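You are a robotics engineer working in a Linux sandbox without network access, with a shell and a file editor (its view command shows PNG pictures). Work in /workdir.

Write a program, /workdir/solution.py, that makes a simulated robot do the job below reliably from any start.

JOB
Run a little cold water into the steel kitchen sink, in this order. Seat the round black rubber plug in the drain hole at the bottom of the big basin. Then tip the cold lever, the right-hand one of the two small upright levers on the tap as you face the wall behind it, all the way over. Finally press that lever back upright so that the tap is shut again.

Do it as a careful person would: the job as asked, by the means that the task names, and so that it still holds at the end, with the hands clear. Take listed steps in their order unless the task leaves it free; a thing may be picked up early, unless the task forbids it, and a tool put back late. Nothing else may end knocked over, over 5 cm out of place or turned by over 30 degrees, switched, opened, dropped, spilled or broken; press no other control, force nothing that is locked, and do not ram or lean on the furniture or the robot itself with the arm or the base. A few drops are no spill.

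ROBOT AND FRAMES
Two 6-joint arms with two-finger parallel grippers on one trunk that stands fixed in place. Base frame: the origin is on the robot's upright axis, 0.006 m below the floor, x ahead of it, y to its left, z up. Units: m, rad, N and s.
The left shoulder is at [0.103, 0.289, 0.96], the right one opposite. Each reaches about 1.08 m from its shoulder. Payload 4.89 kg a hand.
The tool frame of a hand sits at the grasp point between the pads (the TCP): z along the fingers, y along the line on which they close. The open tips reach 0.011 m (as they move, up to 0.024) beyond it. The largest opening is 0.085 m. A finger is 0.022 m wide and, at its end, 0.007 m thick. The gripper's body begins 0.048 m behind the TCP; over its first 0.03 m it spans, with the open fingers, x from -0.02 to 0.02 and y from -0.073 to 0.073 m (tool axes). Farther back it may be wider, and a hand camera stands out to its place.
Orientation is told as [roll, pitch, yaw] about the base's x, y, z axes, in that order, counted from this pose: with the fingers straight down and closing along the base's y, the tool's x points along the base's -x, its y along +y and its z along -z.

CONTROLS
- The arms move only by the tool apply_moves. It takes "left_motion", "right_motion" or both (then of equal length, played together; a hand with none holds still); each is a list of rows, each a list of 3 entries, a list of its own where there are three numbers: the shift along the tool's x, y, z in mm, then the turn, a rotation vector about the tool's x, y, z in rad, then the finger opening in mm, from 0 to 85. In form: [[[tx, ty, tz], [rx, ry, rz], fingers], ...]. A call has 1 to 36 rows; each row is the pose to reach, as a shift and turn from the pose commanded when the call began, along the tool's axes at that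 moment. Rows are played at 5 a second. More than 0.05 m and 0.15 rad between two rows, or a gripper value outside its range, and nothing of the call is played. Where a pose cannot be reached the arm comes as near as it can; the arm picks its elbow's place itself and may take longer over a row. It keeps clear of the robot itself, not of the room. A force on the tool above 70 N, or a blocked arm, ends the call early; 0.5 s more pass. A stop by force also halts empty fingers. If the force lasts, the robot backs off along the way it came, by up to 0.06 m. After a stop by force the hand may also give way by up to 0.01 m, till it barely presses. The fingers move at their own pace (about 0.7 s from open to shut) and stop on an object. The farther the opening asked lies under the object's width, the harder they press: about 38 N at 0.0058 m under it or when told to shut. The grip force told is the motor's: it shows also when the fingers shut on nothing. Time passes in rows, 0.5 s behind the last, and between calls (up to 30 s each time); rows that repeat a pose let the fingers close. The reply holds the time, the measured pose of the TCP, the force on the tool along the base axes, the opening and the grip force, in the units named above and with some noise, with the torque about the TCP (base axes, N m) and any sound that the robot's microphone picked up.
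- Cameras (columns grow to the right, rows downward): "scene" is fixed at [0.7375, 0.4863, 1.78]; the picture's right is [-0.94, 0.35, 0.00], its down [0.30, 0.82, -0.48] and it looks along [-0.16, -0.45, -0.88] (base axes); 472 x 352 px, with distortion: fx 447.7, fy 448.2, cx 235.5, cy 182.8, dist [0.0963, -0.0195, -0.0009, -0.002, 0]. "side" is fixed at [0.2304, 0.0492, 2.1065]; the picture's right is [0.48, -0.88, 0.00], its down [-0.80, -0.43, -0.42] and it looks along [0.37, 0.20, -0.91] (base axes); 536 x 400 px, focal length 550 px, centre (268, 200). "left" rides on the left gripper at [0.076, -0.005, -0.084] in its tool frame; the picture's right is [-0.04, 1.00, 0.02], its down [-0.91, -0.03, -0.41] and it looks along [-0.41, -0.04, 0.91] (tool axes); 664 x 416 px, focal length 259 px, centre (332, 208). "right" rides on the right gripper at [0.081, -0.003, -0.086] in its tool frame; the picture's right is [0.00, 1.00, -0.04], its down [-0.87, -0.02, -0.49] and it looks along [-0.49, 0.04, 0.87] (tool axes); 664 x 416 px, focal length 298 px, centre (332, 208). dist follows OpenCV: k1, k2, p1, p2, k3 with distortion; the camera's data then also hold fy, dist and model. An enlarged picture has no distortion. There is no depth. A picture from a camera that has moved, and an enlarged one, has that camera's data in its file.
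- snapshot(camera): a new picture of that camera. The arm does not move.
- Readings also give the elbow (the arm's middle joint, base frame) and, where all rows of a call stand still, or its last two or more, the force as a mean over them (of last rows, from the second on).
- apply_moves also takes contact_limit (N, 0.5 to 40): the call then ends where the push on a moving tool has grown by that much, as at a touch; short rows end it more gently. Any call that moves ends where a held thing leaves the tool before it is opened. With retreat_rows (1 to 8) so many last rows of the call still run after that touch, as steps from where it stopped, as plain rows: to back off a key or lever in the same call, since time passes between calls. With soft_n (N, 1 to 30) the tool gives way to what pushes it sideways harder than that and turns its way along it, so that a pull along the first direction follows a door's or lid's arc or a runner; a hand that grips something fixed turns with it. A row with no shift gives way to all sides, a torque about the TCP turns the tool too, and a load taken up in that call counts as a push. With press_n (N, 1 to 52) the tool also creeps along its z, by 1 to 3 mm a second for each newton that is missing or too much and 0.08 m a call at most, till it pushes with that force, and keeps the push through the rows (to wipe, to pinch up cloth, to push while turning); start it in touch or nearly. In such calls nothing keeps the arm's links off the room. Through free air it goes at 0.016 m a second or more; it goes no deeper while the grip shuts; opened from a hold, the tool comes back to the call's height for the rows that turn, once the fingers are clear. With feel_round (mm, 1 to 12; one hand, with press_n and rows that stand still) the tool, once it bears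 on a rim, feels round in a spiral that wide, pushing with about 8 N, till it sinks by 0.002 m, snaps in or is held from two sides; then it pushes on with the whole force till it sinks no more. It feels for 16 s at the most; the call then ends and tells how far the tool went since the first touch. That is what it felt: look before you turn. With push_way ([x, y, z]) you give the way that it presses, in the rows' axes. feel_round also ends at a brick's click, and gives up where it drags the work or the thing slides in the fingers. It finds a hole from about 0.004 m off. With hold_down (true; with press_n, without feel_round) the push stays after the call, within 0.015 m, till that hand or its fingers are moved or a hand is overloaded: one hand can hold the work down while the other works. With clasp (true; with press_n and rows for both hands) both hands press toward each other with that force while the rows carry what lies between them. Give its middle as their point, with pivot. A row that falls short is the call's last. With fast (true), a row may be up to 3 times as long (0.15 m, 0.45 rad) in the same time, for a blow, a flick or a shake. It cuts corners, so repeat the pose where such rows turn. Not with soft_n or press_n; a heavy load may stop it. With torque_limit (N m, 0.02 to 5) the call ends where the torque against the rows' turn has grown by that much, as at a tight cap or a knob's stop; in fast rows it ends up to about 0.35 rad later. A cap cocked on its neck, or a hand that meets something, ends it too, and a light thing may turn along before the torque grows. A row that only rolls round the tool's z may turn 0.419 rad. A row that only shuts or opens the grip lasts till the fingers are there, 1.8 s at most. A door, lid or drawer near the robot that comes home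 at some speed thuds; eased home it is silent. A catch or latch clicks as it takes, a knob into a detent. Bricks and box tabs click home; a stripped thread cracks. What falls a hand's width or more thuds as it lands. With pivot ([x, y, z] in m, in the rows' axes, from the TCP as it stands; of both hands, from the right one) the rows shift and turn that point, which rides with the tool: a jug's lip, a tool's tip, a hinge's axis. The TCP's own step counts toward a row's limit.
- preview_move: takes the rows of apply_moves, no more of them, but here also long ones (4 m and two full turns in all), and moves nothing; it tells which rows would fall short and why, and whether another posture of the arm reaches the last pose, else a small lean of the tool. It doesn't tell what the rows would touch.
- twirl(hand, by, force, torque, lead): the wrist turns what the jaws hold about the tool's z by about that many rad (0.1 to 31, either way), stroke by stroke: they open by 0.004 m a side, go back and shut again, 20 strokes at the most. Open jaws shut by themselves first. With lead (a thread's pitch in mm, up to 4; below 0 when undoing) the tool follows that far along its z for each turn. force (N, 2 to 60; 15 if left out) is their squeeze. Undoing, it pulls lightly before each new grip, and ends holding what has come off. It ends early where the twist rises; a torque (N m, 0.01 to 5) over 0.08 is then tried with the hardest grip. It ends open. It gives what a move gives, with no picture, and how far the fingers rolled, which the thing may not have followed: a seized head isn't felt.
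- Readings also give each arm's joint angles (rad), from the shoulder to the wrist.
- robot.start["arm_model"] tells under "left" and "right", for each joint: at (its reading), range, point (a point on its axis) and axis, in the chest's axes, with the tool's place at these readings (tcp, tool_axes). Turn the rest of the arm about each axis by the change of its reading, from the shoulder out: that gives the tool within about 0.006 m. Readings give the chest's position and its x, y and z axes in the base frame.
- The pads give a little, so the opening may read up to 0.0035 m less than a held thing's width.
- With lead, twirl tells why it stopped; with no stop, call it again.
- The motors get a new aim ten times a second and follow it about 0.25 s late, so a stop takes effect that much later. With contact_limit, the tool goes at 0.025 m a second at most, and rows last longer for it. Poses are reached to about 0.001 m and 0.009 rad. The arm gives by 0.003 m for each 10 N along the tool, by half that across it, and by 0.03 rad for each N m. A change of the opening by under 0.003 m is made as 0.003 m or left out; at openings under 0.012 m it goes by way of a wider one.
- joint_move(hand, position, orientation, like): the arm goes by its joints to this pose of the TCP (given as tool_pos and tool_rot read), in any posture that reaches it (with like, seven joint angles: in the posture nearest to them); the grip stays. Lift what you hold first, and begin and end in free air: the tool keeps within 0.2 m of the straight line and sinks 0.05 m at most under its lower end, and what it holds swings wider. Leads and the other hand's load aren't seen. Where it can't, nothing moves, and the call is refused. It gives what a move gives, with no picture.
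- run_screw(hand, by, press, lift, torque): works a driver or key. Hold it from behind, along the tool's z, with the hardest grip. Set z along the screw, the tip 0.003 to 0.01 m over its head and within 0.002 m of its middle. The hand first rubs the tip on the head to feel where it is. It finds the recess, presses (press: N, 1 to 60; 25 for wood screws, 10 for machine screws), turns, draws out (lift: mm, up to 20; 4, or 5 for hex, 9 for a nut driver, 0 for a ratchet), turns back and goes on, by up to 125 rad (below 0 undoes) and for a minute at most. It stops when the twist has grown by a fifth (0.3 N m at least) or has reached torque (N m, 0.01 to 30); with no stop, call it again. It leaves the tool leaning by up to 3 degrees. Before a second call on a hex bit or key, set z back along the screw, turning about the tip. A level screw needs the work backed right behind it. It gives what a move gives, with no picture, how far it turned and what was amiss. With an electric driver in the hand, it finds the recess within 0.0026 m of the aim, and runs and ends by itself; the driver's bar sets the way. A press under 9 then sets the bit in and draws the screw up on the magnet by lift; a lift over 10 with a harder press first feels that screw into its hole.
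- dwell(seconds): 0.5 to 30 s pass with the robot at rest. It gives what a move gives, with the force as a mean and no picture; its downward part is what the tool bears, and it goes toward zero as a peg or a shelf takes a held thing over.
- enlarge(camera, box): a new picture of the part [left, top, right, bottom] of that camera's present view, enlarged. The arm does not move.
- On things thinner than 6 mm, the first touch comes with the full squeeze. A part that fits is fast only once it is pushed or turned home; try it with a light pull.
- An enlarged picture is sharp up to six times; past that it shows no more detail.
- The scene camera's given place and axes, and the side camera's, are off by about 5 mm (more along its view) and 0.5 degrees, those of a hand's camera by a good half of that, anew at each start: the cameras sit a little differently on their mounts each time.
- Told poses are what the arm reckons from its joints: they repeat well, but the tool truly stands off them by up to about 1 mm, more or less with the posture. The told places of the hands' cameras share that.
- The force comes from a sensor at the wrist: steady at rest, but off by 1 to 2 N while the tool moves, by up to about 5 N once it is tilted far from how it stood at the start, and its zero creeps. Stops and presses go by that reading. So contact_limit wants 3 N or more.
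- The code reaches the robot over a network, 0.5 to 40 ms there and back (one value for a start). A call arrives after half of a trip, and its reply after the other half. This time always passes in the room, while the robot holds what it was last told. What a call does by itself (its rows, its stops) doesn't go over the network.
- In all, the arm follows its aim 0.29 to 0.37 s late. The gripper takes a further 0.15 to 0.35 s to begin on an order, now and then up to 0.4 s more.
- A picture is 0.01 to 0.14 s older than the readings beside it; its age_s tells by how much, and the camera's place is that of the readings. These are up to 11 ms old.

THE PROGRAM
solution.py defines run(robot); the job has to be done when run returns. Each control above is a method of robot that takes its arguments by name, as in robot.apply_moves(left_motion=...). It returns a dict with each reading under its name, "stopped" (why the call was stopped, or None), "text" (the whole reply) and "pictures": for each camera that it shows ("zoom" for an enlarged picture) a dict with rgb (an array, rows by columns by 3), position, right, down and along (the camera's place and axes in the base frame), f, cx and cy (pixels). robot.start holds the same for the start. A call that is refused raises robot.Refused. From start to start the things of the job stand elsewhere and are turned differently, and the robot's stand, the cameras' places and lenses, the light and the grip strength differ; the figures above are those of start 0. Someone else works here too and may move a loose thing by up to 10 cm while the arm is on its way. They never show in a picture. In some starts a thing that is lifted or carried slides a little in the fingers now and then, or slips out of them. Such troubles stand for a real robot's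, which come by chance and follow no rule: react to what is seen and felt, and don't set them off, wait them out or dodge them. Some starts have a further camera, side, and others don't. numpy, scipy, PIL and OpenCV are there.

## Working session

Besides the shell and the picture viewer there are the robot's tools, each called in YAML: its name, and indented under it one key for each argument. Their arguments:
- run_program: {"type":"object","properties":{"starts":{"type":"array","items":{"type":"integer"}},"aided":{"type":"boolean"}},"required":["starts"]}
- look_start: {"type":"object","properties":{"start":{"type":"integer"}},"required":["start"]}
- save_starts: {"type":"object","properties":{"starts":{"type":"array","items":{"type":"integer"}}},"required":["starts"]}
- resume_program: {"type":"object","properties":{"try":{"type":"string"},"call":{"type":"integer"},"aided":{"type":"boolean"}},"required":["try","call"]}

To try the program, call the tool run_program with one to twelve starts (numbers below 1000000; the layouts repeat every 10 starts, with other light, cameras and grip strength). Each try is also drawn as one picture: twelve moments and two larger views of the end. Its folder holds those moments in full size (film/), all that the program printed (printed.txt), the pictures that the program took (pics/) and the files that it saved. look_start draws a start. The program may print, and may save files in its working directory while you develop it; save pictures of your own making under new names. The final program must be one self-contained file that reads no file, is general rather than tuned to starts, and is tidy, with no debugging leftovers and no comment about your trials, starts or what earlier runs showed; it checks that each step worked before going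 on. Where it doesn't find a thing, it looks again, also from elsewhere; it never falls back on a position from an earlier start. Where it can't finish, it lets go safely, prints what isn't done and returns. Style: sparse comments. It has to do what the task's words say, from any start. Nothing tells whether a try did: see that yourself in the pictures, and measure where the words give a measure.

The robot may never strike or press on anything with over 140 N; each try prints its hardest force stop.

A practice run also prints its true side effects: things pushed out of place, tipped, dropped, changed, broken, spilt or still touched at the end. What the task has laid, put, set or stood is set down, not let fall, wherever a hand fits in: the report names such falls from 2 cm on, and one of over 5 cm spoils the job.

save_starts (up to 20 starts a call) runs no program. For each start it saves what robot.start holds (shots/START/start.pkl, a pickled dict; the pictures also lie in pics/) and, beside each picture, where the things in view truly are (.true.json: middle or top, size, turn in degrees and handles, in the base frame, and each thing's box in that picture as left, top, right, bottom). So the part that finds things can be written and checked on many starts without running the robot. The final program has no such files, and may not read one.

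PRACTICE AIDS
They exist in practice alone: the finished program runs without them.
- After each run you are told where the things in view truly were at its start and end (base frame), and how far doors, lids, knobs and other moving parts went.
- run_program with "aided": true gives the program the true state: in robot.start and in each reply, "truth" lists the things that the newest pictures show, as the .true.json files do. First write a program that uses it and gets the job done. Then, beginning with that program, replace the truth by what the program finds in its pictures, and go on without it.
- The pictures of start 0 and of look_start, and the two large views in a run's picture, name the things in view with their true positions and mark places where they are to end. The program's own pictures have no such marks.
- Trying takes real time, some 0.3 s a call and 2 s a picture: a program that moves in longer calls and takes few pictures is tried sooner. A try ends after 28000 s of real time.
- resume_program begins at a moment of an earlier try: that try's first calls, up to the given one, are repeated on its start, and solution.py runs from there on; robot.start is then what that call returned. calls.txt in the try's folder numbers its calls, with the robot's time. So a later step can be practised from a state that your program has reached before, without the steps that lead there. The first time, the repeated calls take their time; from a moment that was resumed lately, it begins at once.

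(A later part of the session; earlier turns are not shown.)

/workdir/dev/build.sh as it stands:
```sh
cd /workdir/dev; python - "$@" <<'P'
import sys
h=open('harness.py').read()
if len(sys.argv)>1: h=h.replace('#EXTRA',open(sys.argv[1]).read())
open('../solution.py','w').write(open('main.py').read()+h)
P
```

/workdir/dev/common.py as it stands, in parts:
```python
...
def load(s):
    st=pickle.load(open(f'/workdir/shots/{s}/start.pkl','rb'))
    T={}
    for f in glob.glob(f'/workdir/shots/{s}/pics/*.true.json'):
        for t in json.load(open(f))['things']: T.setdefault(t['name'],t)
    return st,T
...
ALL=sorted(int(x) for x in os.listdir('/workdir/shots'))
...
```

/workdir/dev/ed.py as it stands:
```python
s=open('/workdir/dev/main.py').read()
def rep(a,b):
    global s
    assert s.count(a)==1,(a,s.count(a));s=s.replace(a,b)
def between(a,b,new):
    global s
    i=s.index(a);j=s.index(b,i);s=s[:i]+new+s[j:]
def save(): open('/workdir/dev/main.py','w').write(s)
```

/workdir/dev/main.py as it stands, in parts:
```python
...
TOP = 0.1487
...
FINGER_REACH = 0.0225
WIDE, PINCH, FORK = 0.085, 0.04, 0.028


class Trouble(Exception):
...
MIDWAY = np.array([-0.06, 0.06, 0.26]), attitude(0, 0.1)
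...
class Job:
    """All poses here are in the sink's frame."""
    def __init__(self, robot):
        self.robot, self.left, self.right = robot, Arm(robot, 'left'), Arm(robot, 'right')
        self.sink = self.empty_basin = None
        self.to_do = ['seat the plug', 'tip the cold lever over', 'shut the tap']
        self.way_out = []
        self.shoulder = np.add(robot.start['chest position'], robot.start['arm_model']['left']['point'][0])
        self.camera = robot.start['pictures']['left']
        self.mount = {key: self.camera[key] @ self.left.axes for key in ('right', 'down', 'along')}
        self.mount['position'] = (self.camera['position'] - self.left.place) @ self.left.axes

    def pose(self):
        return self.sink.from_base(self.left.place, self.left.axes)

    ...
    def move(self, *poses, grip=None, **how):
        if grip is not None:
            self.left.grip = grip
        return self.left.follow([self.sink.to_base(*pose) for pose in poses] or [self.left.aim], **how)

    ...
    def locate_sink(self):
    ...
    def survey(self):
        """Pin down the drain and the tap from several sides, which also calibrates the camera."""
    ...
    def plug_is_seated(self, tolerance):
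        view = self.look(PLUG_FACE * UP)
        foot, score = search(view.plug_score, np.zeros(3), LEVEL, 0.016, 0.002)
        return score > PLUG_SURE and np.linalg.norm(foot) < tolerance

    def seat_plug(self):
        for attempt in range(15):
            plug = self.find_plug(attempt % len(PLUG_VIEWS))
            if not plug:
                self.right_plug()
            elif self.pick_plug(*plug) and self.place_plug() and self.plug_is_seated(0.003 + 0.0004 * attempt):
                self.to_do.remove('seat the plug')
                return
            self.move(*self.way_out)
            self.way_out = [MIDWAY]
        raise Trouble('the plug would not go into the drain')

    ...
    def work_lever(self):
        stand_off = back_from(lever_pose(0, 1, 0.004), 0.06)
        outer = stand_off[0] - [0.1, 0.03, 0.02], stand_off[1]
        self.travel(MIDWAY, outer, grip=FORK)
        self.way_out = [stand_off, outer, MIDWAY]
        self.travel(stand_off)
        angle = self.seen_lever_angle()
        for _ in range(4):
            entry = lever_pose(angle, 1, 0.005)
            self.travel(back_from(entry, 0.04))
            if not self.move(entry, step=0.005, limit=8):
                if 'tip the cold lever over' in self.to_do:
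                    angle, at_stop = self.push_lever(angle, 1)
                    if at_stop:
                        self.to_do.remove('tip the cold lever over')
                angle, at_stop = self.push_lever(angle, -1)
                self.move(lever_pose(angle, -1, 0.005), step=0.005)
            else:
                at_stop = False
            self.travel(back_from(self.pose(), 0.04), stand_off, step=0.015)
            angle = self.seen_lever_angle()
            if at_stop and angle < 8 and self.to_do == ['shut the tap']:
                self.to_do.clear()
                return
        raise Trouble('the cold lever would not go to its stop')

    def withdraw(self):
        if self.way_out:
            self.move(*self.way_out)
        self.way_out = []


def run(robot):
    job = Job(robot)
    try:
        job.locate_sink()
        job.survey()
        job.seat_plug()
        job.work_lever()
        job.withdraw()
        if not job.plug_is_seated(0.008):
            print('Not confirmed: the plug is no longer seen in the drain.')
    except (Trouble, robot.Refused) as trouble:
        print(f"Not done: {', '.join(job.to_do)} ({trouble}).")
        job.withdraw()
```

```bash
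cd /workdir && grep -h -o "\['.*\]" runs/019*/log.txt runs/022*/log.txt runs/023*/log.txt | cut -c1-90 | sort | uniq -c | sort -rn | head; cd dev; python - <<'P'
from common import *
import collections
C=collections.Counter()
for s in ALL:
    st,T=load(s)
    for n in('cold tap lever','hot tap lever','kitchen tap spout'):
        if n in T: C[n,T[n]['now']]+=1
    if 'sink plug' in T: C['plug',T['sink plug']['tilt']]+=1
print(C)
P
grep -n "place_plug" ../runs/019_start70/log.txt | cut -c1-120; sed -n 26,36p ../runs/019_start70/calls.txt
cat > ../solution.py <<'P'
def run(robot):
    def show(r): print(r['time_s'], r['left_tool_pos'], r['left_contact_force'], r['left_opening'], r['stopped'], [l for l in r['text'].split('\n') if 'sound' in l or 'click' in l])
    show(robot.start)
    show(robot.apply_moves(left_motion=[[[0,0,2*i],[0,0,0],0] for i in range(1,12)],contact_limit=5))
    for n in (20,35,50):
        show(robot.apply_moves(left_motion=[[[0,0,0],[0,0,0],0]]*10,press_n=n))
        r=robot.snapshot(camera='left');print([t['centre'] for t in r['truth'] if t['name']=='sink plug'])
    show(robot.apply_moves(left_motion=[[[0,0,-2*i],[0,0,0],0] for i in range(1,16)]))
    r=robot.snapshot(camera='left');print([t['centre'] for t in r['truth'] if t['name']=='sink plug'])
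P
```

```text
     32 ['heard: thud']
      2 ['left hand out of reach, approached as far as the arm can: row 1 (row 1: joint 6 at its e
      1 ['seat the plug', 'tip the cold lever over', 'shut the tap'] [ 0.7432  0.4858  0.7478 -0.0
      1 ['seat the plug', 'tip the cold lever over', 'shut the tap'] [ 0.5883  0.8118  0.7563  0.1
      1 ['seat the plug', 'tip the cold lever over', 'shut the tap'] [ 0.584   0.412   0.7513 -0.0
      1 ['left hand out of reach, approached as far as the arm can: row 5 (row 5: the arm would me
      1 ['left hand out of reach, approached as far as the arm can: row 3 (row 3: joint 6 at its e
      1 ['left hand out of reach, approached as far as the arm can: row 24 (row 24: joint 6 at its
      1 ['left hand out of reach, approached as far as the arm can: row 2 (row 2: joint 6 at its e
Counter({('cold tap lever', 0.0): 160, ('plug', 0): 160, ('kitchen tap spout', 0.0): 122, ('hot tap lever', 0.0): 60})
26:  33.0 place_plug l [-0.0001  0.0004  0.0456] F [-0.6, 0.0, -0.7] 0.0177  
27:  37.8 place_plug l [ 0.0006 -0.0003  0.0318] F [-1.4, 0.0, 1.0] 0.0163 stopped in row 20 (left hand): the force on t
28:  39.2 place_plug l [ 0.0004 -0.0002  0.0316] F [-0.3, 0.4, -0.1] 0.0405  
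29:  40.3 place_plug l [ 0.0002 -0.0002  0.0908] F [-0.4, -0.2, -0.3] 0.0405  
30:STEP place_plug True 
26 23.3 s apply_moves
27 23.3 s enlarge
28 23.5 s preview_move
29 24.5 s apply_moves
30 24.5 s enlarge
31 27.6 s apply_moves
32 28.8 s apply_moves
33 33.0 s apply_moves
34 37.8 s apply_moves
35 39.2 s apply_moves
36 40.3 s apply_moves
```

resume_program:
  try: "019_start70"
  call: 33
  aided: true

```text
start 70: the program ran to its end; ended at 47 s after 9 calls; force stops 0; side effects: sink plug is still touched; picture: runs/024_start70/film.png
truly, at the start (base frame, m): sink plug middle [0.546, 0.19, 0.891], turned 160.0 degrees; kitchen plug hole top [0.64, -0.055, 0.744], turned -85.0 degrees; cold tap lever middle [0.858, 0.085, 0.954], turned to 0.0 degrees (shut 0.0, open 75.0); kitchen tap spout middle [0.819, 0.071, 1.124], turned to 0.0 degrees (shut -35.0, open 20.0); dish brush middle [0.898, -0.198, 1.025], turned -86.0 degrees; sponge middle [0.914, -0.088, 0.921]; hot tap lever middle [0.853, 0.15, 0.954], turned to 0.0 degrees (shut 0.0, open 75.0); microwave door middle [0.68, -0.526, 1.297], turned to 0.0 degrees (shut 0.0, open 96.0)
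truly, at the end (base frame, m): sink plug middle [0.638, -0.054, 0.762], turned 158.0 degrees; kitchen plug hole top [0.64, -0.055, 0.744], turned -85.0 degrees; cold tap lever middle [0.858, 0.085, 0.954], turned to 0.0 degrees (shut 0.0, open 75.0); sponge middle [0.914, -0.088, 0.921]; hot tap lever middle [0.853, 0.15, 0.954], turned to 0.0 degrees (shut 0.0, open 75.0); microwave door middle [0.68, -0.526, 1.297], turned to 0.0 degrees (shut 0.0, open 96.0); dish cloth middle [0.931, 0.115, 0.907], its own corners [[0.852, 0.193, 0.9], [0.882, 0.021, 0.897], [0.99, 0.032, 0.915], [0.972, 0.211, 0.916]], 55% lying open; kitchen roll holder middle [0.865, -0.332, 0.725], turned -112.0 degrees; sink cupboard door middle [0.409, -0.029, 0.456], turned to 0.0 degrees (shut 0.0, open 105.0); dish brush middle [0.898, -0.198, 1.025], turned -86.0 degrees; kitchen tap spout middle [0.819, 0.071, 1.124], turned to 0.0 degrees (shut -35.0, open 20.0)
truly, parts that move: cold tap lever turns from 0 (shut) to 75 (open) degrees: 0 at the start, 0 to 0 on the way, 0 at the end; kitchen tap spout turns from -35 (shut) to 20 (open) degrees: 0 at the start, 0 to 0 on the way, 0 at the end; hot tap lever turns from 0 (shut) to 75 (open) degrees: 0 at the start, 0 to 0 on the way, 0 at the end; microwave door turns from 0 (shut) to 96 (open) degrees: 0 at the start, 0 to 0 on the way, 0 at the end; sink cupboard door turns from 0 (shut) to 105 (open) degrees: 0 at the start, 0 to 0 on the way, 0 at the end; back plate knob turns from 0 (shut) to 210 (open) degrees: 0 at the start, 0 to 0 on the way, 0 at the end; front plate knob turns from 0 (shut) to 210 (open) degrees: 0 at the start, 0 to 0 on the way, 0 at the end
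33.0 [0.6399, -0.0543, 0.7892] [-0.6, 0.0, -0.7] 0.0177 None []
35.5 [0.6402, -0.0546, 0.7761] [0.5, -1.2, -1.8] 0.0177 stopped in row 10 (left hand): the force on the tool changed by as much as was asked; the commanded pose now lies on the row's line, as far along as the tool got []
38.1 [0.6404, -0.0544, 0.7752] [-5.0, 0.5, 18.2] 0.0177 None []
[[0.639, -0.055, 0.756]]
40.8 [0.6404, -0.0544, 0.7751] [-9.3, 4.0, 34.9] 0.0177 None []
[[0.639, -0.055, 0.756]]
43.5 [0.6404, -0.0544, 0.775] [-13.7, 6.7, 49.3] 0.0177 None []
[[0.639, -0.055, 0.756]]
47.1 [0.6403, -0.054, 0.7812] [-0.2, -0.5, 0.3] 0.0177 None []
[[0.638, -0.054, 0.762]]
```

```bash
cd /workdir/dev && python - <<'P'
from ed import *
rep("""        self.to_do = ['seat the plug', 'tip the cold lever over', 'shut the tap']
""","""        self.to_do = list(STEPS)
""")
rep("""WIDE, PINCH, FORK = 0.085, 0.04, 0.028
""","""WIDE, PINCH, FORK = 0.085, 0.04, 0.028
STEPS = SEAT, OPEN, SHUT = 'seat the plug', 'tip the cold lever over', 'shut the tap'
""")
rep("self.to_do.remove('seat the plug')","self.to_do.remove(SEAT)")
rep("if 'tip the cold lever over' in self.to_do","if OPEN in self.to_do")
rep("self.to_do.remove('tip the cold lever over')","self.to_do.remove(OPEN)")
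rep("self.to_do == ['shut the tap']","self.to_do == [SHUT]")
between("    def withdraw(self):","def run(robot)",'''    def withdraw(self):
        if self.way_out:
            self.move(*self.way_out)
            self.way_out = [MIDWAY]

    def do(self):
        self.locate_sink()
        self.survey()
        for _ in range(2):
            self.seat_plug()
            self.work_lever()
            self.withdraw()
            if self.plug_is_seated(0.008):
                return
            self.to_do = list(STEPS)
        raise Trouble('the plug did not stay in the drain')


''')
rep("""            self.move(*self.way_out)
            self.way_out = [MIDWAY]
        raise Trouble('the plug would not""","""            self.withdraw()
        raise Trouble('the plug would not""")
between("        job.locate_sink()","    except (Trouble","        job.do()\n")
rep("0.003 + 0.0004 * attempt","0.003 + 0.0003 * attempt")
save()
P
cp main.py ../solution.py; python -m py_compile main.py; wc -l main.py; awk 'length>120' main.py | wc -l; sed -n '/^OVERVIEW/,$p' main.py
```

```text
771 main.py
6
OVERVIEW = np.array([-0.08, 0.12, 0.37]), attitude(0, 0.1)
BASIN_VIEWS = [(np.array([0.0, 0.08, 0.24]), DOWN), (np.array([-0.04, -0.07, 0.24]), DOWN)]
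PLUG_VIEWS = [(np.array([-0.04, 0.25, 0.32]), attitude(0, 0.08)), OVERVIEW, *BASIN_VIEWS,
              (np.array([-0.15, 0.15, 0.33]), attitude(0, 0.4))]
DRAIN_VIEWS = [back_from((np.zeros(3), attitude(heading, lean)), distance)
               for heading, lean, distance in ((0, 0.45, 0.25), (-1.1, 0.4, 0.24), (0, 0.1, 0.08), (1.0, 0, 0.2))]
TAP_VIEWS = [back_from((TAP + [0, 0.02, 0.04], attitude(heading, 0.85)), distance)
             for heading, distance in ((0.0, 0.18), (-0.25, 0.15))]
MIDWAY = np.array([-0.06, 0.06, 0.26]), attitude(0, 0.1)
HOLDS = [(abs(lean) + 0.15 * abs(heading), attitude(heading, lean))
         for heading in np.radians(np.arange(-165, 166, 15)) for lean in (0.0, 0.15, 0.3, 0.45, 0.55, -0.15, -0.3)]


class Job:
    """All poses here are in the sink's frame."""

    def __init__(self, robot):
        self.robot, self.left, self.right = robot, Arm(robot, 'left'), Arm(robot, 'right')
        self.sink = self.empty_basin = None
        self.to_do = list(STEPS)
        self.way_out = []
        self.shoulder = np.add(robot.start['chest position'], robot.start['arm_model']['left']['point'][0])
        self.camera = robot.start['pictures']['left']
        self.mount = {key: self.camera[key] @ self.left.axes for key in ('right', 'down', 'along')}
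        self.mount['position'] = (self.camera['position'] - self.left.place) @ self.left.axes

    def pose(self):
        return self.sink.from_base(self.left.place, self.left.axes)

    def room(self, *poses):
        shoulder = self.sink.from_base(self.shoulder, DOWN)[0]
        return min(clearance(*pose, shoulder) for pose in in_steps(poses))

    def reaches(self, *poses):
        return self.left.reaches([self.sink.to_base(*pose) for pose in poses])

    def move(self, *poses, grip=None, **how):
        if grip is not None:
            self.left.grip = grip
        return self.left.follow([self.sink.to_base(*pose) for pose in poses] or [self.left.aim], **how)

    def travel(self, *poses, **how):
        self.move(*poses, **how)
        if np.linalg.norm(self.pose()[0] - poses[-1][0]) > 0.02:
            raise Trouble('the arm was held up on its way')

    def look(self, at=None, half_height=0.05):
        """The hand camera's whole view, or an enlargement around a point."""
        if at is None:
            return View(self.robot.snapshot(camera='left')['pictures']['left'], self.left.axes, self.sink.state)
        camera = dict(self.camera, **{key: self.left.axes @ v for key, v in self.mount.items()})
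        camera['position'] += self.left.place
        view = View(camera, self.left.axes, self.sink.state)
        size = np.array(view.rgb.shape[1::-1])
        half = size * np.clip(view.scale(at) * half_height / size[1], 1 / 12, 0.49)
        middle = np.clip(view.project(at), half, size - half)
        reply = self.robot.enlarge(camera='left', box=np.r_[middle - half, middle + half].round().astype(int).tolist())
        return View(reply['pictures']['zoom'], self.left.axes, self.sink.state)

    def locate_sink(self):
        pictures = [p for name, p in self.robot.start['pictures'].items() if name != 'side']
        for heading in (0.0, 0.4, -0.4, None):
            self.sink = find_sink(pictures)
            if self.sink or heading is None:
                break
            for arm, y in ((self.right, -0.22), (self.left, 0.22)):
                arm.follow([(np.array([0.4, y, 1.25]), attitude(heading, 0.6))])
            pictures = [self.robot.snapshot(camera=name)['pictures'][name] for name in self.robot.start['pictures']]
        if not self.sink:
            raise Trouble('no sink in view')
        x, y, _ = self.sink.from_base(*self.right.aim)[0]
        self.right.follow([(self.sink.to_base([min(x, -0.28), side, 0.5], DOWN)[0], DOWN) for side in (y, min(y, -0.3))])
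        place, axes = OVERVIEW
        self.travel((np.array([-0.1, max(self.pose()[0][1], place[1]), place[2]]), axes), OVERVIEW)
        self.way_out = [MIDWAY]

    def survey(self):
        """Pin down the drain and the tap from several sides, which also calibrates the camera."""
        self.empty_basin = self.look()
        for shape in (BASIN, TRAY):
            self.sink.sight(self.empty_basin, rim(shape), 0.03, 0.002)
        seen = 0
        for pose in DRAIN_VIEWS:
            if (seen or pose[0][2] > TOP) and self.reaches(pose):
                self.travel(pose, grip=PINCH)
                seen += self.sink.sight(self.look(np.zeros(3)), drain_outline(), 0.012 if seen > 1 else 0.024, 0.0005, 0.3)
        if seen < 2:
            raise Trouble('no drain hole in view')
        self.travel(MIDWAY)
        for pose in TAP_VIEWS:
            if self.reaches(pose):
                self.travel(pose)
                view = self.look(TAP, 0.075)
                if self.sink.sight(view, tap_outline(view.eye), 0.015, 0.0008):
                    return
        raise Trouble('no tap in view')

    def find_plug(self, first_view):
        """Foot and axis of the plug if it stands knob up, else None."""
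        places = grid(np.arange(FRONT, LEDGE - PLUG_RADIUS, 0.003), np.arange(RIGHT, 0.46, 0.003))
        places = np.c_[places, surface(places)]
        for pose in PLUG_VIEWS[first_view:] + PLUG_VIEWS[:first_view]:
            if not self.reaches(pose):
                continue
            self.travel(pose, grip=WIDE)
            view = self.look()
            scores = np.concatenate([view.plug_score(part, 0.003) for part in np.array_split(places, 8)])
            for _ in range(2):
                guess = places[scores.argmax()]
                foot, axis, score = self.look(guess + PLUG_FACE * UP).fit_plug(guess, 0.016)
                if score > PLUG_SURE:
                    return foot, axis
                scores[np.linalg.norm(places - guess, axis=1) < 0.025] = -1
        return None

    def find_overturned(self):
        """Disc centre and axis of a plug that has fallen into the basin, where that has darkened."""
        places = grid(*[np.arange(-0.16, 0.16, 0.004)] * 2)
        places = np.insert(places[outside(BASIN, places) < -0.015], 2, OVERTURNED_HEIGHT, 1)
        self.travel(OVERVIEW, grip=WIDE)
        before, now = (view.place(self.sink.state).trace(arc([0, 0, 0], 0.01), places, 0.008)[1]
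                       for view in (self.empty_basin, self.look()))
        darkened = (before - now).mean(1) * (np.minimum(before, now).min(1) > np.log(BLACK))
        for _ in range(3):
            guess, views = places[darkened.argmax()], []
            for pose in (OVERVIEW, *BASIN_VIEWS):
                if pose is OVERVIEW or self.reaches(pose):
                    self.travel(pose)
                    views.append(self.look(guess))
            centre, axis, score = fit_overturned(views, guess)
            if score > 0.3:
                return centre, axis
            darkened[np.linalg.norm(places - guess, axis=1) < 0.03] = -1
        raise Trouble('no plug in view')

    def best_grasp(self, options, after=()):
        """Of (awkwardness, pose) pairs, the best pose that keeps clear and is in reach, else None."""
        rated = [(awkward, self.room(back_from(pose, 0.1), pose), pose) for awkward, pose in options]
        for _, room, pose in sorted(rated, key=lambda r: r[0] + 40 * max(0, 0.02 - r[1])):
            hover, seat = back_from(pose, 0.11), knob_pose(np.zeros(3), UP, pose[1])
            if (room > 0 and self.room(self.pose(), hover, MIDWAY) > 0
                    and self.room(seat, back_from(seat, 0.06), MIDWAY) > 0 and self.reaches(*after, hover, pose, seat)):
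                return pose
        return None

    def best_lay(self, take, options):
        return take and self.best_grasp([(awkward, lay) for awkward, lay in options
                                         if self.room(lifted(take), lifted(lay)) > 0], [take])

    def plan_by_edge(self, centre, axis):
        """Pinch the raised edge of an overturned plug and lay it down leaning toward its foot."""
        heading = np.arctan2(axis[1], axis[0])
        edge = centre + PLUG_RADIUS * unit(UP - axis[2] * axis)
        for roll in np.copysign(np.pi / 2, heading) * np.array([-1, 1]):
            take = self.best_grasp([(-lean, back_from((edge, attitude(heading, -lean, roll)), FINGER_REACH - 0.017))
                                    for lean in (0.45, 0.3, 0.15, 0.0) if axis[2] > -0.87])
            lay = self.best_lay(take, [(-np.cos(h - heading) - 10 * lean,
                                        (rot('z', h) @ [out, 0, 0.044], attitude(h, lean, roll)))
                                       for h in HEADINGS for out in (0.05, 0.09) for lean in (0.55, 0.45)])
            if lay:
                return take, lay, 0.054
        return None

    def plan_by_width(self, centre, axis):
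        """Take an overturned plug across its disc and lay it down in the open, with its knob turned upward a little."""
        take = self.best_grasp([(awkward + 5 * (axis @ axes[:, 1]) ** 2, back_from((centre, axes), 0.014))
                                for awkward, axes in HOLDS])
        if not take:
            return None
        lays = [rot('z', yaw) @ take[1] @ rot('y', tip) for yaw in (1, -1, 0.3) for tip in (-0.6, -0.45, 0, 0.45, 0.6)]
        lay = self.best_lay(take, [(-10 * (axes @ take[1].T @ axis)[2], (np.r_[0.1 * axes[:2, 2], 0.03], axes))
                                   for axes in lays])
        return lay and (take, lay, 0.072)

    def right_plug(self):
        plug = self.find_overturned()
        plan = self.plan_by_edge(*plug) or self.plan_by_width(*plug)
        if not plan:
            raise Trouble('the plug is out of reach')
        take, lay, opening = plan
        self.travel(back_from(take, 0.1), grip=opening)
        self.move(back_from(take, 0.035))
        if self.move(take, step=0.004, limit=5):
            self.move(back_from(self.pose(), 0.003))
        self.move(grip=0.0)
        self.move(lifted(take), lifted(lay), step=0.02)
        if self.left.opening > 0.003:
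            self.move(lay, step=0.002, limit=4)
        self.move(grip=opening)
        self.move(back_from(self.pose(), 0.08), step=0.01)

    def pick_plug(self, foot, axis):
        grasp = self.best_grasp([(awkward + (axis @ axes) ** 2 @ [2, 5, 0], knob_pose(foot, axis, axes))
                                 for awkward, axes in HOLDS])
        if not grasp:
            return False
        axes = grasp[1]
        for height in (0.1, 0.04, 0.04, 0.04):
            hover = back_from(knob_pose(foot, axis, axes), height)
            if self.room(hover) < 0 or not self.reaches(hover):
                return False
            self.travel(hover, grip=PINCH)
            self.way_out = [back_from(hover, 0.1 - height), MIDWAY]
            expected = foot
            foot, axis, score = self.look(foot + PLUG_FACE * UP, 0.06).fit_plug(foot, 0.04)
            if score < 0.8 * PLUG_SURE:
                return False
            if height < 0.1 and np.linalg.norm(foot - expected) < 0.008:
                break
        grasp = knob_pose(foot, axis, axes)
        if self.move(back_from(grasp, 0.02), grasp, step=0.004, limit=6):
            self.move(back_from(self.pose(), 0.003))
        self.move(grip=0.0)
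        if abs(self.left.opening - 2 * KNOB_RADIUS) > 0.006:
            self.move(grip=PINCH)
            return False
        return True

    def place_plug(self):
        """Carry the plug low to the drain, press it home and let go; tells whether it got there."""
        place, axes = self.pose()
        seat = knob_pose(np.zeros(3), UP, axes)[0]
        if place[2] > TRAY_FLOOR:
            height = seat[2] + TOP + 0.015
            way = [np.r_[place[:2], max(height, place[2] + 0.01)], np.array([0.0, 0.07, height]), seat + 0.1 * UP]
        else:
            way = [place + 0.015 * UP]
        self.way_out = [MIDWAY]
        stopped = self.move(*[(p, axes) for p in way + [seat + 0.015 * UP]], step=0.025)
        if self.left.opening > 0.008:
            place = self.pose()[0]
            if stopped:
                seat = np.r_[place[:2], surface(place) + seat[2]]
            self.move((seat - 0.018 * UP, axes), step=0.0015, limit=8 if stopped else 30)
        held = self.left.opening > 0.008
        self.move(grip=PINCH)
        self.move(back_from(self.pose(), 0.06))
        return held and not stopped

    def plug_is_seated(self, tolerance):
        view = self.look(PLUG_FACE * UP)
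        foot, score = search(view.plug_score, np.zeros(3), LEVEL, 0.016, 0.002)
        return score > PLUG_SURE and np.linalg.norm(foot) < tolerance

    def seat_plug(self):
        for attempt in range(15):
            plug = self.find_plug(attempt % len(PLUG_VIEWS))
            if not plug:
                self.right_plug()
            elif self.pick_plug(*plug) and self.place_plug() and self.plug_is_seated(0.003 + 0.0003 * attempt):
                self.to_do.remove(SEAT)
                return
            self.withdraw()
        raise Trouble('the plug would not go into the drain')

    def seen_lever_angle(self):
        view = self.look(TAP + 0.01 * UP, 0.065)
        self.sink.sight(view, tap_outline(view.eye), 0.0045, 0.0008)
        return max(range(0, LEVER_OPEN + 1, 3),
                   key=lambda a: view.trace(lever_outline(view.eye, a), np.zeros((1, 3)), 0.001)[0][0])

    def push_lever(self, angle, way):
        """Push the lever along its arc until its stop is felt; gives the angle that the hand got to."""
        stop = LEVER_OPEN if way > 0 else 0
        self.move(lever_pose(angle - 5 * way, way, 0.002),
                  *[lever_pose(a, way) for a in np.arange(angle, stop - 9 * way, 5 * way)], limit=40)
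        felt = self.move(*[lever_pose(stop + a * way, way) for a in range(-8, 28, 2)], limit=10)
        place = self.pose()[0]
        angle = min(range(-30, 105), key=lambda a: np.linalg.norm((lever_pose(a, way)[0] - place)[::2]))
        return np.clip(angle, 0, LEVER_OPEN), felt and abs(angle - stop) < 12

    def work_lever(self):
        stand_off = back_from(lever_pose(0, 1, 0.004), 0.06)
        outer = stand_off[0] - [0.1, 0.03, 0.02], stand_off[1]
        self.travel(MIDWAY, outer, grip=FORK)
        self.way_out = [stand_off, outer, MIDWAY]
        self.travel(stand_off)
        angle = self.seen_lever_angle()
        for _ in range(4):
            entry = lever_pose(angle, 1, 0.005)
            self.travel(back_from(entry, 0.04))
            if not self.move(entry, step=0.005, limit=8):
                if OPEN in self.to_do:
                    angle, at_stop = self.push_lever(angle, 1)
                    if at_stop:
                        self.to_do.remove(OPEN)
                angle, at_stop = self.push_lever(angle, -1)
                self.move(lever_pose(angle, -1, 0.005), step=0.005)
            else:
                at_stop = False
            self.travel(back_from(self.pose(), 0.04), stand_off, step=0.015)
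            angle = self.seen_lever_angle()
            if at_stop and angle < 8 and self.to_do == [SHUT]:
                self.to_do.clear()
                return
        raise Trouble('the cold lever would not go to its stop')

    def withdraw(self):
        if self.way_out:
            self.move(*self.way_out)
            self.way_out = [MIDWAY]

    def do(self):
        self.locate_sink()
        self.survey()
        for _ in range(2):
            self.seat_plug()
            self.work_lever()
            self.withdraw()
            if self.plug_is_seated(0.008):
                return
            self.to_do = list(STEPS)
        raise Trouble('the plug did not stay in the drain')


def run(robot):
    job = Job(robot)
    try:
        job.do()
    except (Trouble, robot.Refused) as trouble:
        print(f"Not done: {', '.join(job.to_do)} ({trouble}).")
        job.withdraw()
```

```bash
cd /workdir/dev && cat > x_rim.py <<'P'
_ys = [0.229, 0.221, 0.236, 0.166]
_place = Job.place_plug
def _drop(self):
    if not _ys: return _place(self)
    if self.pose()[0][2] > .1 and len(_ys) < 4:
        _place(self); self.plug_is_seated(.003); return False
    p, R = self.pose(); h = 0.034 + TOP + 0.015
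    self.move((np.r_[p[:2], h], R), (np.array([0.02, _ys.pop(0), h]), R))
    self.move(grip=PINCH)
    self.way_out = [MIDWAY]
    return False
Job.place_plug = _drop
P
sh build.sh x_rim.py
```

```text
(no output)
```

run_program:
  starts: [71,74]
  aided: true

```text
start 71: the program ran to its end; ended at 238 s after 195 calls; force stops 0; side effects: none; picture: runs/025_start71/film.png
truly, at the start (base frame, m): sink plug middle [0.588, 0.175, 0.894], turned -80.0 degrees; kitchen plug hole top [0.625, -0.095, 0.747], turned -97.0 degrees; cold tap lever middle [0.867, -0.002, 0.957], turned to 0.0 degrees (shut 0.0, open 75.0); kitchen tap spout middle [0.826, -0.008, 1.127], turned to 0.0 degrees (shut -35.0, open 20.0); back plate knob middle [0.44, 0.453, 0.859], turned to 0.0 degrees (shut 0.0, open 210.0); hot tap lever middle [0.874, 0.063, 0.957], turned to 0.0 degrees (shut 0.0, open 75.0)
truly, at the end (base frame, m): sink plug middle [0.626, -0.095, 0.759], turned -87.0 degrees; kitchen plug hole top [0.625, -0.095, 0.747], turned -97.0 degrees; cold tap lever middle [0.867, -0.002, 0.957], turned to -0.0 degrees (shut 0.0, open 75.0); kitchen tap spout middle [0.826, -0.008, 1.127], turned to 0.0 degrees (shut -35.0, open 20.0); hot tap lever middle [0.874, 0.063, 0.957], turned to 0.0 degrees (shut 0.0, open 75.0); sponge middle [0.886, -0.183, 0.924]; dish cloth middle [0.944, 0.013, 0.91], its own corners [[0.882, 0.105, 0.903], [0.876, -0.069, 0.9], [0.985, -0.081, 0.918], [1.003, 0.099, 0.918]], 55% lying open; dish brush middle [0.889, -0.296, 1.028], turned -65.0 degrees
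truly, parts that move: cold tap lever turns from 0 (shut) to 75 (open) degrees: 0 at the start, 0 to 75 on the way, -0 at the end; kitchen tap spout turns from -35 (shut) to 20 (open) degrees: 0 at the start, 0 to 0 on the way, 0 at the end; back plate knob turns from 0 (shut) to 210 (open) degrees: 0 at the start, 0 to 0 on the way, 0 at the end; hot tap lever turns from 0 (shut) to 75 (open) degrees: 0 at the start, 0 to 0 on the way, 0 at the end; sink cupboard door turns from 0 (shut) to 105 (open) degrees: 0 at the start, 0 to 0 on the way, 0 at the end

start 74: the program ran to its end; ended at 167 s after 196 calls; force stops 0; side effects: none; picture: runs/025_start74/film.png
truly, at the start (base frame, m): sink plug middle [0.691, 0.248, 0.898], turned 54.0 degrees; kitchen plug hole top [0.608, -0.007, 0.751], turned -94.0 degrees; cold tap lever middle [0.845, 0.096, 0.961], turned to 0.0 degrees (shut 0.0, open 75.0); kitchen tap spout middle [0.805, 0.089, 1.131], turned to 0.0 degrees (shut -35.0, open 20.0); hot tap lever middle [0.85, 0.161, 0.961], turned to 0.0 degrees (shut 0.0, open 75.0); dish brush middle [0.809, -0.184, 1.032], turned -133.0 degrees; microwave door middle [0.571, -0.479, 1.304], turned to 0.0 degrees (shut 0.0, open 96.0)
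truly, at the end (base frame, m): sink plug middle [0.645, 0.216, 0.909], turned 48.0 degrees; kitchen plug hole top [0.608, -0.007, 0.751], turned -94.0 degrees; cold tap lever middle [0.845, 0.096, 0.961], turned to 0.0 degrees (shut 0.0, open 75.0); kitchen tap spout middle [0.805, 0.089, 1.131], turned to 0.0 degrees (shut -35.0, open 20.0); hot tap lever middle [0.85, 0.161, 0.961], turned to 0.0 degrees (shut 0.0, open 75.0); microwave door middle [0.571, -0.479, 1.304], turned to 0.0 degrees (shut 0.0, open 96.0); dish brush middle [0.809, -0.184, 1.032], turned -133.0 degrees; sponge middle [0.872, -0.083, 0.928]; dish cloth middle [0.922, 0.115, 0.914], its own corners [[0.856, 0.204, 0.907], [0.858, 0.03, 0.904], [0.967, 0.023, 0.922], [0.977, 0.203, 0.922]], 55% lying open
truly, parts that move: cold tap lever turns from 0 (shut) to 75 (open) degrees: 0 at the start, 0 to 0 on the way, 0 at the end; kitchen tap spout turns from -35 (shut) to 20 (open) degrees: 0 at the start, 0 to 0 on the way, 0 at the end; hot tap lever turns from 0 (shut) to 75 (open) degrees: 0 at the start, 0 to 0 on the way, 0 at the end; microwave door turns from 0 (shut) to 96 (open) degrees: 0 at the start, 0 to 0 on the way, 0 at the end; sink cupboard door turns from 0 (shut) to 105 (open) degrees: 0 at the start, 0 to 0 on the way, 0 at the end
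Not done: seat the plug, tip the cold lever over, shut the tap (no plug in view).
```

```bash
cd /workdir && for s in 71 74; do echo == $s; grep -E "OVER|PLUG|STEP (pick|plug|grasp)|leant" runs/025_start$s/log.txt | sed 's/array//g;s/np.float64//g' | cut -c1-125; done
```

```text
== 71
PLUG 7 [-0.0688  0.264   0.1348] [ 0.02 -0.01  1.  ] 0.68 knoberr [-0.4  0.6  1.2] tilt 0
STEP grasp (([ 0.,  0., -1.]), ([-1.,  0.,  0.]), (0.066))
PLUG 8 [-0.0687  0.2634  0.1344] [0.01 0.02 1.  ] 0.73 knoberr [-0.5  0.7  0.8] tilt 0
PLUG 9 [-0.0681  0.2638  0.1332] [ 0.01 -0.04  1.  ] 0.71 knoberr [-0.  -0.3 -0.5] tilt 0
STEP pick_plug True 
PLUG 11 [0.0195 0.2163 0.1479] [-0.    0.55  0.83] 0.68 knoberr [-0.3  0.2  0.6] tilt 34
STEP grasp (([ 0.  , -0.3 , -0.96]), ([-0.  ,  0.96, -0.3 ]), (0.074))
PLUG 12 [0.0206 0.2232 0.1547] [-0.04  0.53  0.84] 0.53 knoberr [0.8 6.6 7.6] tilt 34
PLUG 13 [0.0204 0.2217 0.1509] [-0.04  0.49  0.87] 0.52 knoberr [0.2 4.3 4.3] tilt 34
STEP pick_plug True 
STEP plug_is_seated False ((([ 0.002 , -0.0129,  0.    ]), (0.5474223857765654)), ([-0.001, -0.013,  0.012]))
PLUG 16 [-0.0003 -0.0129 -0.0004] [0.01 0.   1.  ] 0.72 knoberr [-0.9  0.8  1. ] tilt 0
STEP grasp (([ 0.,  0., -1.]), ([-1.,  0.,  0.]), (0.045))
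PLUG 17 [ 0.0005 -0.0134 -0.0001] [-0. -0.  1.] 0.81 knoberr [-0.4  0.2  1.2] tilt 0
PLUG 18 [-0.0055 -0.0174 -0.0006] [ 0.02 -0.02  1.  ] 0.77 knoberr [7.7 3.4 0.7] tilt 0
STEP pick_plug False 
PLUG 20 [-0.0483 -0.0415 -0.0006] [ 0.05 -0.01  1.  ] 0.83 knoberr [0.9 0.6 0.7] tilt 0
STEP grasp (([ 0.,  0., -1.]), ([-1.,  0.,  0.]), (0.024))
PLUG 21 [-0.048  -0.0418 -0.0008] [ 0.04 -0.03  1.  ] 0.82 knoberr [ 0.8 -0.1  0.5] tilt 0
PLUG 22 [-0.0482 -0.0415 -0.0004] [ 0.04 -0.04  1.  ] 0.8 knoberr [0.8 0.  0.9] tilt 0
STEP pick_plug True 
PLUG 24 [0.0188 0.2117 0.1487] [0. 0. 1.] 0.62 knoberr [-0.8 -0.3  1. ] tilt 0
STEP grasp (([ 0.,  0., -1.]), ([-1.,  0.,  0.]), (0.08))
PLUG 25 [0.0194 0.2122 0.1491] [ 0.02 -0.    1.  ] 0.84 knoberr [0.3 0.1 1.5] tilt 0
PLUG 26 [0.0191 0.2121 0.1489] [0.04 0.01 1.  ] 0.83 knoberr [0.3 0.2 1.2] tilt 0
STEP pick_plug True 
STEP plug_is_seated True ((([-0.0009, -0.0009,  0.    ]), (0.8422529039656214)), ([-0.001,  0.   ,  0.012]))
PLUG 29 [-0.0014  0.0014  0.0004] [-0.05  0.02  1.  ] 0.52 knoberr [-1.6  2.6  1.7] tilt 0
STEP grasp (([ 0.,  0., -1.]), ([-1.,  0.,  0.]), (0.046))
PLUG 30 [-0.0013 -0.0005 -0.0006] [ 0. -0.  1.] 0.83 knoberr [-0.6  0.3  0.8] tilt 0
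PLUG 31 [-0.0006 -0.0005 -0.0012] [ 0.01 -0.    1.  ] 0.85 knoberr [0.2 0.  0.2] tilt 0
STEP pick_plug True 
PLUG 33 [0.0225 0.2254 0.141 ] [-0.03  0.41  0.91] 0.61 knoberr [ 1.8  0.8 -2.6] tilt 25
STEP grasp (([ 0.04, -0.14, -0.99]), ([-0.26,  0.96, -0.15]), (0.072))
PLUG 34 [0.0218 0.2269 0.1341] [-0.02  0.02  1.  ] 0.51 knoberr [ 0.5 -6.1 -7.6] tilt 25
PLUG 35 [0.02   0.2244 0.145 ] [0.02 0.41 0.91] 0.57 knoberr [0.3 0.2 1.3] tilt 25
PLUG 36 [0.019  0.2271 0.1476] [0.02 0.39 0.92] 0.57 knoberr [-0.3  2.5  4.1] tilt 25
STEP pick_plug True 
STEP plug_is_seated False ((([ 0.0009, -0.0056,  0.    ]), (0.5072750994481149)), ([-0.001, -0.006,  0.012]))
PLUG 39 [-0.0005 -0.0055 -0.0004] [ 0.04 -0.02  1.  ] 0.77 knoberr [0.4 0.7 0.9] tilt 0
STEP grasp (([ 0.,  0., -1.]), ([-1.,  0.,  0.]), (0.045))
PLUG 40 [ 0.0003 -0.0059 -0.0005] [ 0.   -0.02  1.  ] 0.84 knoberr [0.3 0.2 0.8] tilt 0
PLUG 41 [ 0.001  -0.006  -0.0016] [ 0.06 -0.01  1.  ] 0.73 knoberr [ 2.3  0.1 -0.3] tilt 0
STEP pick_plug True 
PLUG 43 [-0.1656 -0.1694  0.1494] [-0.01 -0.    1.  ] 0.23 knoberr [-223.9 -313.3    1.8] tilt 0
PLUG 44 [0.1421 0.1873 0.1489] [-0.03 -0.02  1.  ] 0.18 knoberr [123.1   4.7   1.2] tilt 0
PLUG 46 [0.0187 0.1678 0.1485] [ 0.   -0.01  1.  ] 0.55 knoberr [-1.1 -0.2  0.9] tilt 0
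STEP grasp (([ 0.,  0., -1.]), ([-1.,  0.,  0.]), (0.074))
PLUG 47 [0.019  0.1685 0.149 ] [0.02 0.02 1.  ] 0.8 knoberr [-0.1  1.   1.3] tilt 0
PLUG 48 [0.0189 0.1683 0.1488] [0.04 0.02 1.  ] 0.79 knoberr [-0.1  0.9  1.1] tilt 0
STEP pick_plug True 
STEP plug_is_seated True ((([ 0.0011, -0.0007,  0.    ]), (0.8235893278635653)), ([0.001, 0.   , 0.012]))
STEP plug_is_seated True ((([ 0.0009, -0.    ,  0.    ]), (0.8409720629904515)), ([0.001, 0.   , 0.012]))
== 74
PLUG 7 [0.0641 0.2598 0.1348] [ 0.03 -0.    1.  ] 0.62 knoberr [-0.6 -0.2  1.2] tilt 0
STEP grasp (([ 0.,  0., -1.]), ([-1.,  0.,  0.]), (0.066))
PLUG 8 [0.0645 0.2597 0.1351] [0.03 0.   1.  ] 0.74 knoberr [-0.3 -0.3  1.5] tilt 0
PLUG 9 [0.0638 0.2597 0.1346] [ 0.   -0.03  1.  ] 0.71 knoberr [0.4 0.  0.9] tilt 0
STEP pick_plug False 
PLUG 11 [0.0197 0.2486 0.1346] [0.04 0.01 1.  ] 0.72 knoberr [ 0.6 -0.   0.9] tilt 0
STEP grasp (([ 0.,  0., -1.]), ([-1.,  0.,  0.]), (0.066))
PLUG 12 [0.0196 0.2492 0.1346] [ 0.01 -0.02  1.  ] 0.76 knoberr [-0.  -0.1  1. ] tilt 0
PLUG 13 [0.0194 0.2488 0.1345] [ 0.03 -0.02  1.  ] 0.77 knoberr [ 0.1 -0.4  0.8] tilt 0
STEP pick_plug True 
PLUG 15 [0.1042 0.2653 0.1349] [-0.04  0.02  1.  ] 0.3 knoberr [83.3 30.  -8.8] tilt 31
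PLUG 16 [-0.087   0.2578  0.1354] [ 0.01 -0.01  1.  ] 0.23 knoberr [-106.9   35.5   -8.3] tilt 31
PLUG 18 [-0.1377 -0.1826  0.1495] [-0.01 -0.02  1.  ] 0.26 knoberr [-189.4 -400.5    5.8] tilt 31
PLUG 19 [-0.1518  0.1348 -0.0004] [0.01 0.   1.  ] 0.2 knoberr [-180.3  -82.3 -144. ] tilt 31
PLUG 21 [0.0198 0.217  0.148 ] [0.01 0.52 0.85] 0.56 knoberr [-2.5 -1.3  1.2] tilt 31
STEP grasp (([ 0.  , -0.3 , -0.96]), ([-0.  ,  0.96, -0.3 ]), (0.074))
PLUG 22 [0.0218 0.2163 0.1455] [0.05 0.49 0.87] 0.59 knoberr [ 0.5 -2.7 -1. ] tilt 31
PLUG 23 [0.0225 0.2304 0.1471] [0.01 0.   1.  ] 0.19 knoberr [0.5 0.6 3.4] tilt 31
STEP pick_plug False 
PLUG 25 [-0.14   -0.163   0.1505] [0.   0.01 1.  ] 0.23 knoberr [-189.9 -380.1    6.9] tilt 31
PLUG 26 [-0.1515  0.1321  0.0007] [-0.01 -0.    1.  ] 0.22 knoberr [-180.6  -85.2 -142.9] tilt 31
PLUG 28 [0.0966 0.2675 0.1351] [0.04 0.01 1.  ] 0.29 knoberr [77.6 32.5 -8.6] tilt 31
PLUG 29 [0.0231 0.2182 0.1451] [0.   0.5  0.87] 0.58 knoberr [ 0.8 -0.8 -1.4] tilt 31
STEP grasp (([ 0.  , -0.3 , -0.96]), ([-0.  ,  0.96, -0.3 ]), (0.072))
PLUG 30 [0.0216 0.2162 0.145 ] [-0.    0.52  0.86] 0.53 knoberr [-1.  -2.3 -1.8] tilt 31
PLUG 31 [0.0223 0.2319 0.148 ] [-0.    0.02  1.  ] 0.2 knoberr [0.2 2.4 4.3] tilt 31
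STEP pick_plug False 
PLUG 33 [0.0979 0.2696 0.1353] [ 0.01 -0.    1.  ] 0.28 knoberr [78.4 34.1 -8.3] tilt 31
PLUG 34 [0.0211 0.2177 0.1469] [-0.    0.51  0.86] 0.57 knoberr [-1.3 -0.8  0.2] tilt 31
STEP grasp (([ 0.  , -0.3 , -0.96]), ([-0.  ,  0.96, -0.3 ]), (0.073))
PLUG 35 [0.0216 0.2163 0.1457] [0.06 0.49 0.87] 0.59 knoberr [ 0.4 -2.7 -0.9] tilt 31
PLUG 36 [0.0227 0.2309 0.1467] [-0.    0.02  1.  ] 0.2 knoberr [0.4 1.4 3.1] tilt 31
STEP pick_plug False 
PLUG 38 [0.104  0.27   0.1347] [0.05 0.03 1.  ] 0.32 knoberr [85.4 34.8 -9. ] tilt 31
PLUG 39 [0.0212 0.2182 0.1471] [0.03 0.52 0.85] 0.62 knoberr [-0.6 -0.1  0.2] tilt 31
STEP grasp (([ 0.  , -0.3 , -0.96]), ([-0.  ,  0.96, -0.3 ]), (0.073))
PLUG 40 [0.0213 0.2164 0.1453] [0.06 0.49 0.87] 0.58 knoberr [ 0.1 -2.8 -1.2] tilt 31
PLUG 41 [0.0224 0.2307 0.1473] [ 0.02 -0.01  1.  ] 0.19 knoberr [0.5 0.6 3.6] tilt 31
STEP pick_plug False 
PLUG 43 [0.1063 0.2683 0.135 ] [ 0.01 -0.02  1.  ] 0.26 knoberr [86.8 31.9 -8.6] tilt 31
PLUG 44 [-0.1532  0.1233  0.0001] [ 0.01 -0.01  1.  ] 0.22 knoberr [-182.5  -93.9 -143.5] tilt 31
PLUG 46 [0.104  0.2649 0.1356] [-0.04  0.02  1.  ] 0.3 knoberr [83.2 29.5 -8.1] tilt 31
PLUG 47 [-0.0864  0.2568  0.1352] [-0.02 -0.02  1.  ] 0.23 knoberr [-107.    34.3   -8.5] tilt 31
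PLUG 49 [-0.1419 -0.1637  0.15  ] [0.01 0.01 1.  ] 0.23 knoberr [-191.7 -380.5    6.4] tilt 31
PLUG 50 [-0.151   0.1352  0.0001] [-0.02 -0.    1.  ] 0.21 knoberr [-180.1  -82.  -143.5] tilt 31
PLUG 52 [0.0972 0.269  0.1348] [0.06 0.01 1.  ] 0.29 knoberr [78.9 33.7 -8.9] tilt 31
PLUG 53 [0.0224 0.2177 0.1459] [0.   0.5  0.86] 0.57 knoberr [-0.  -1.1 -0.8] tilt 31
STEP grasp (([ 0.  , -0.3 , -0.96]), ([-0.  ,  0.96, -0.3 ]), (0.072))
PLUG 54 [0.0218 0.2165 0.1454] [0.02 0.5  0.87] 0.56 knoberr [-0.3 -2.5 -1.2] tilt 31
PLUG 55 [0.0227 0.2307 0.1471] [-0.   -0.01  1.  ] 0.18 knoberr [0.4 0.6 3.4] tilt 31
STEP pick_plug False 
PLUG 57 [0.104  0.2651 0.135 ] [-0.04  0.01  1.  ] 0.3 knoberr [83.1 29.6 -8.7] tilt 31
PLUG 58 [-0.1414 -0.129   0.0001] [-0.02 -0.    1.  ] 0.23 knoberr [-189.5 -346.2 -143.6] tilt 31
PLUG 60 [-0.1451 -0.1646  0.1491] [ 0.   -0.02  1.  ] 0.24 knoberr [-195.1 -382.     5.4] tilt 31
PLUG 61 [-0.1517  0.1349  0.0002] [-0.03  0.    1.  ] 0.2 knoberr [-181.   -82.2 -143.5] tilt 31
PLUG 63 [0.0965 0.269  0.1351] [ 0.08 -0.    1.  ] 0.3 knoberr [78.5 33.6 -8.6] tilt 31
PLUG 64 [ 0.1625 -0.0821 -0.0002] [ 0.03 -0.    1.  ] 0.16 knoberr [ 118.2 -321.3 -143.8] tilt 31
PLUG 66 [0.1059 0.268  0.1343] [0.03 0.   1.  ] 0.27 knoberr [86.8 32.1 -9.4] tilt 31
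PLUG 67 [-0.1468  0.1845  0.1485] [0.01 0.   1.  ] 0.22 knoberr [-171.7  -33.2    4.8] tilt 31
PLUG 69 [0.1061 0.2681 0.1346] [ 0.   -0.05  1.  ] 0.25 knoberr [86.3 31.1 -9.1] tilt 31
PLUG 70 [-0.1648  0.3444  0.1488] [-0.01  0.01  1.  ] 0.23 knoberr [-178.7  127.8    5.1] tilt 31
OVER 74 [0.148 0.136 0.021] [0.1654 0.1403 0.0216] [ 0.43 -0.89 -0.13] 0.18 true [0.0211 0.2203 0.1505] 83 31
OVER 77 [-0.088  0.14   0.021] [-0.0943  0.1315  0.0152] [-0.09 -0.72 -0.69] 0.07 true [0.0211 0.2203 0.1505] 83 31
OVER 80 [-0.004  0.     0.021] [-0.0071 -0.0037  0.0181] [-0.08 -0.2  -0.98] 0.12 true [0.0211 0.2203 0.1505] 83 31
```

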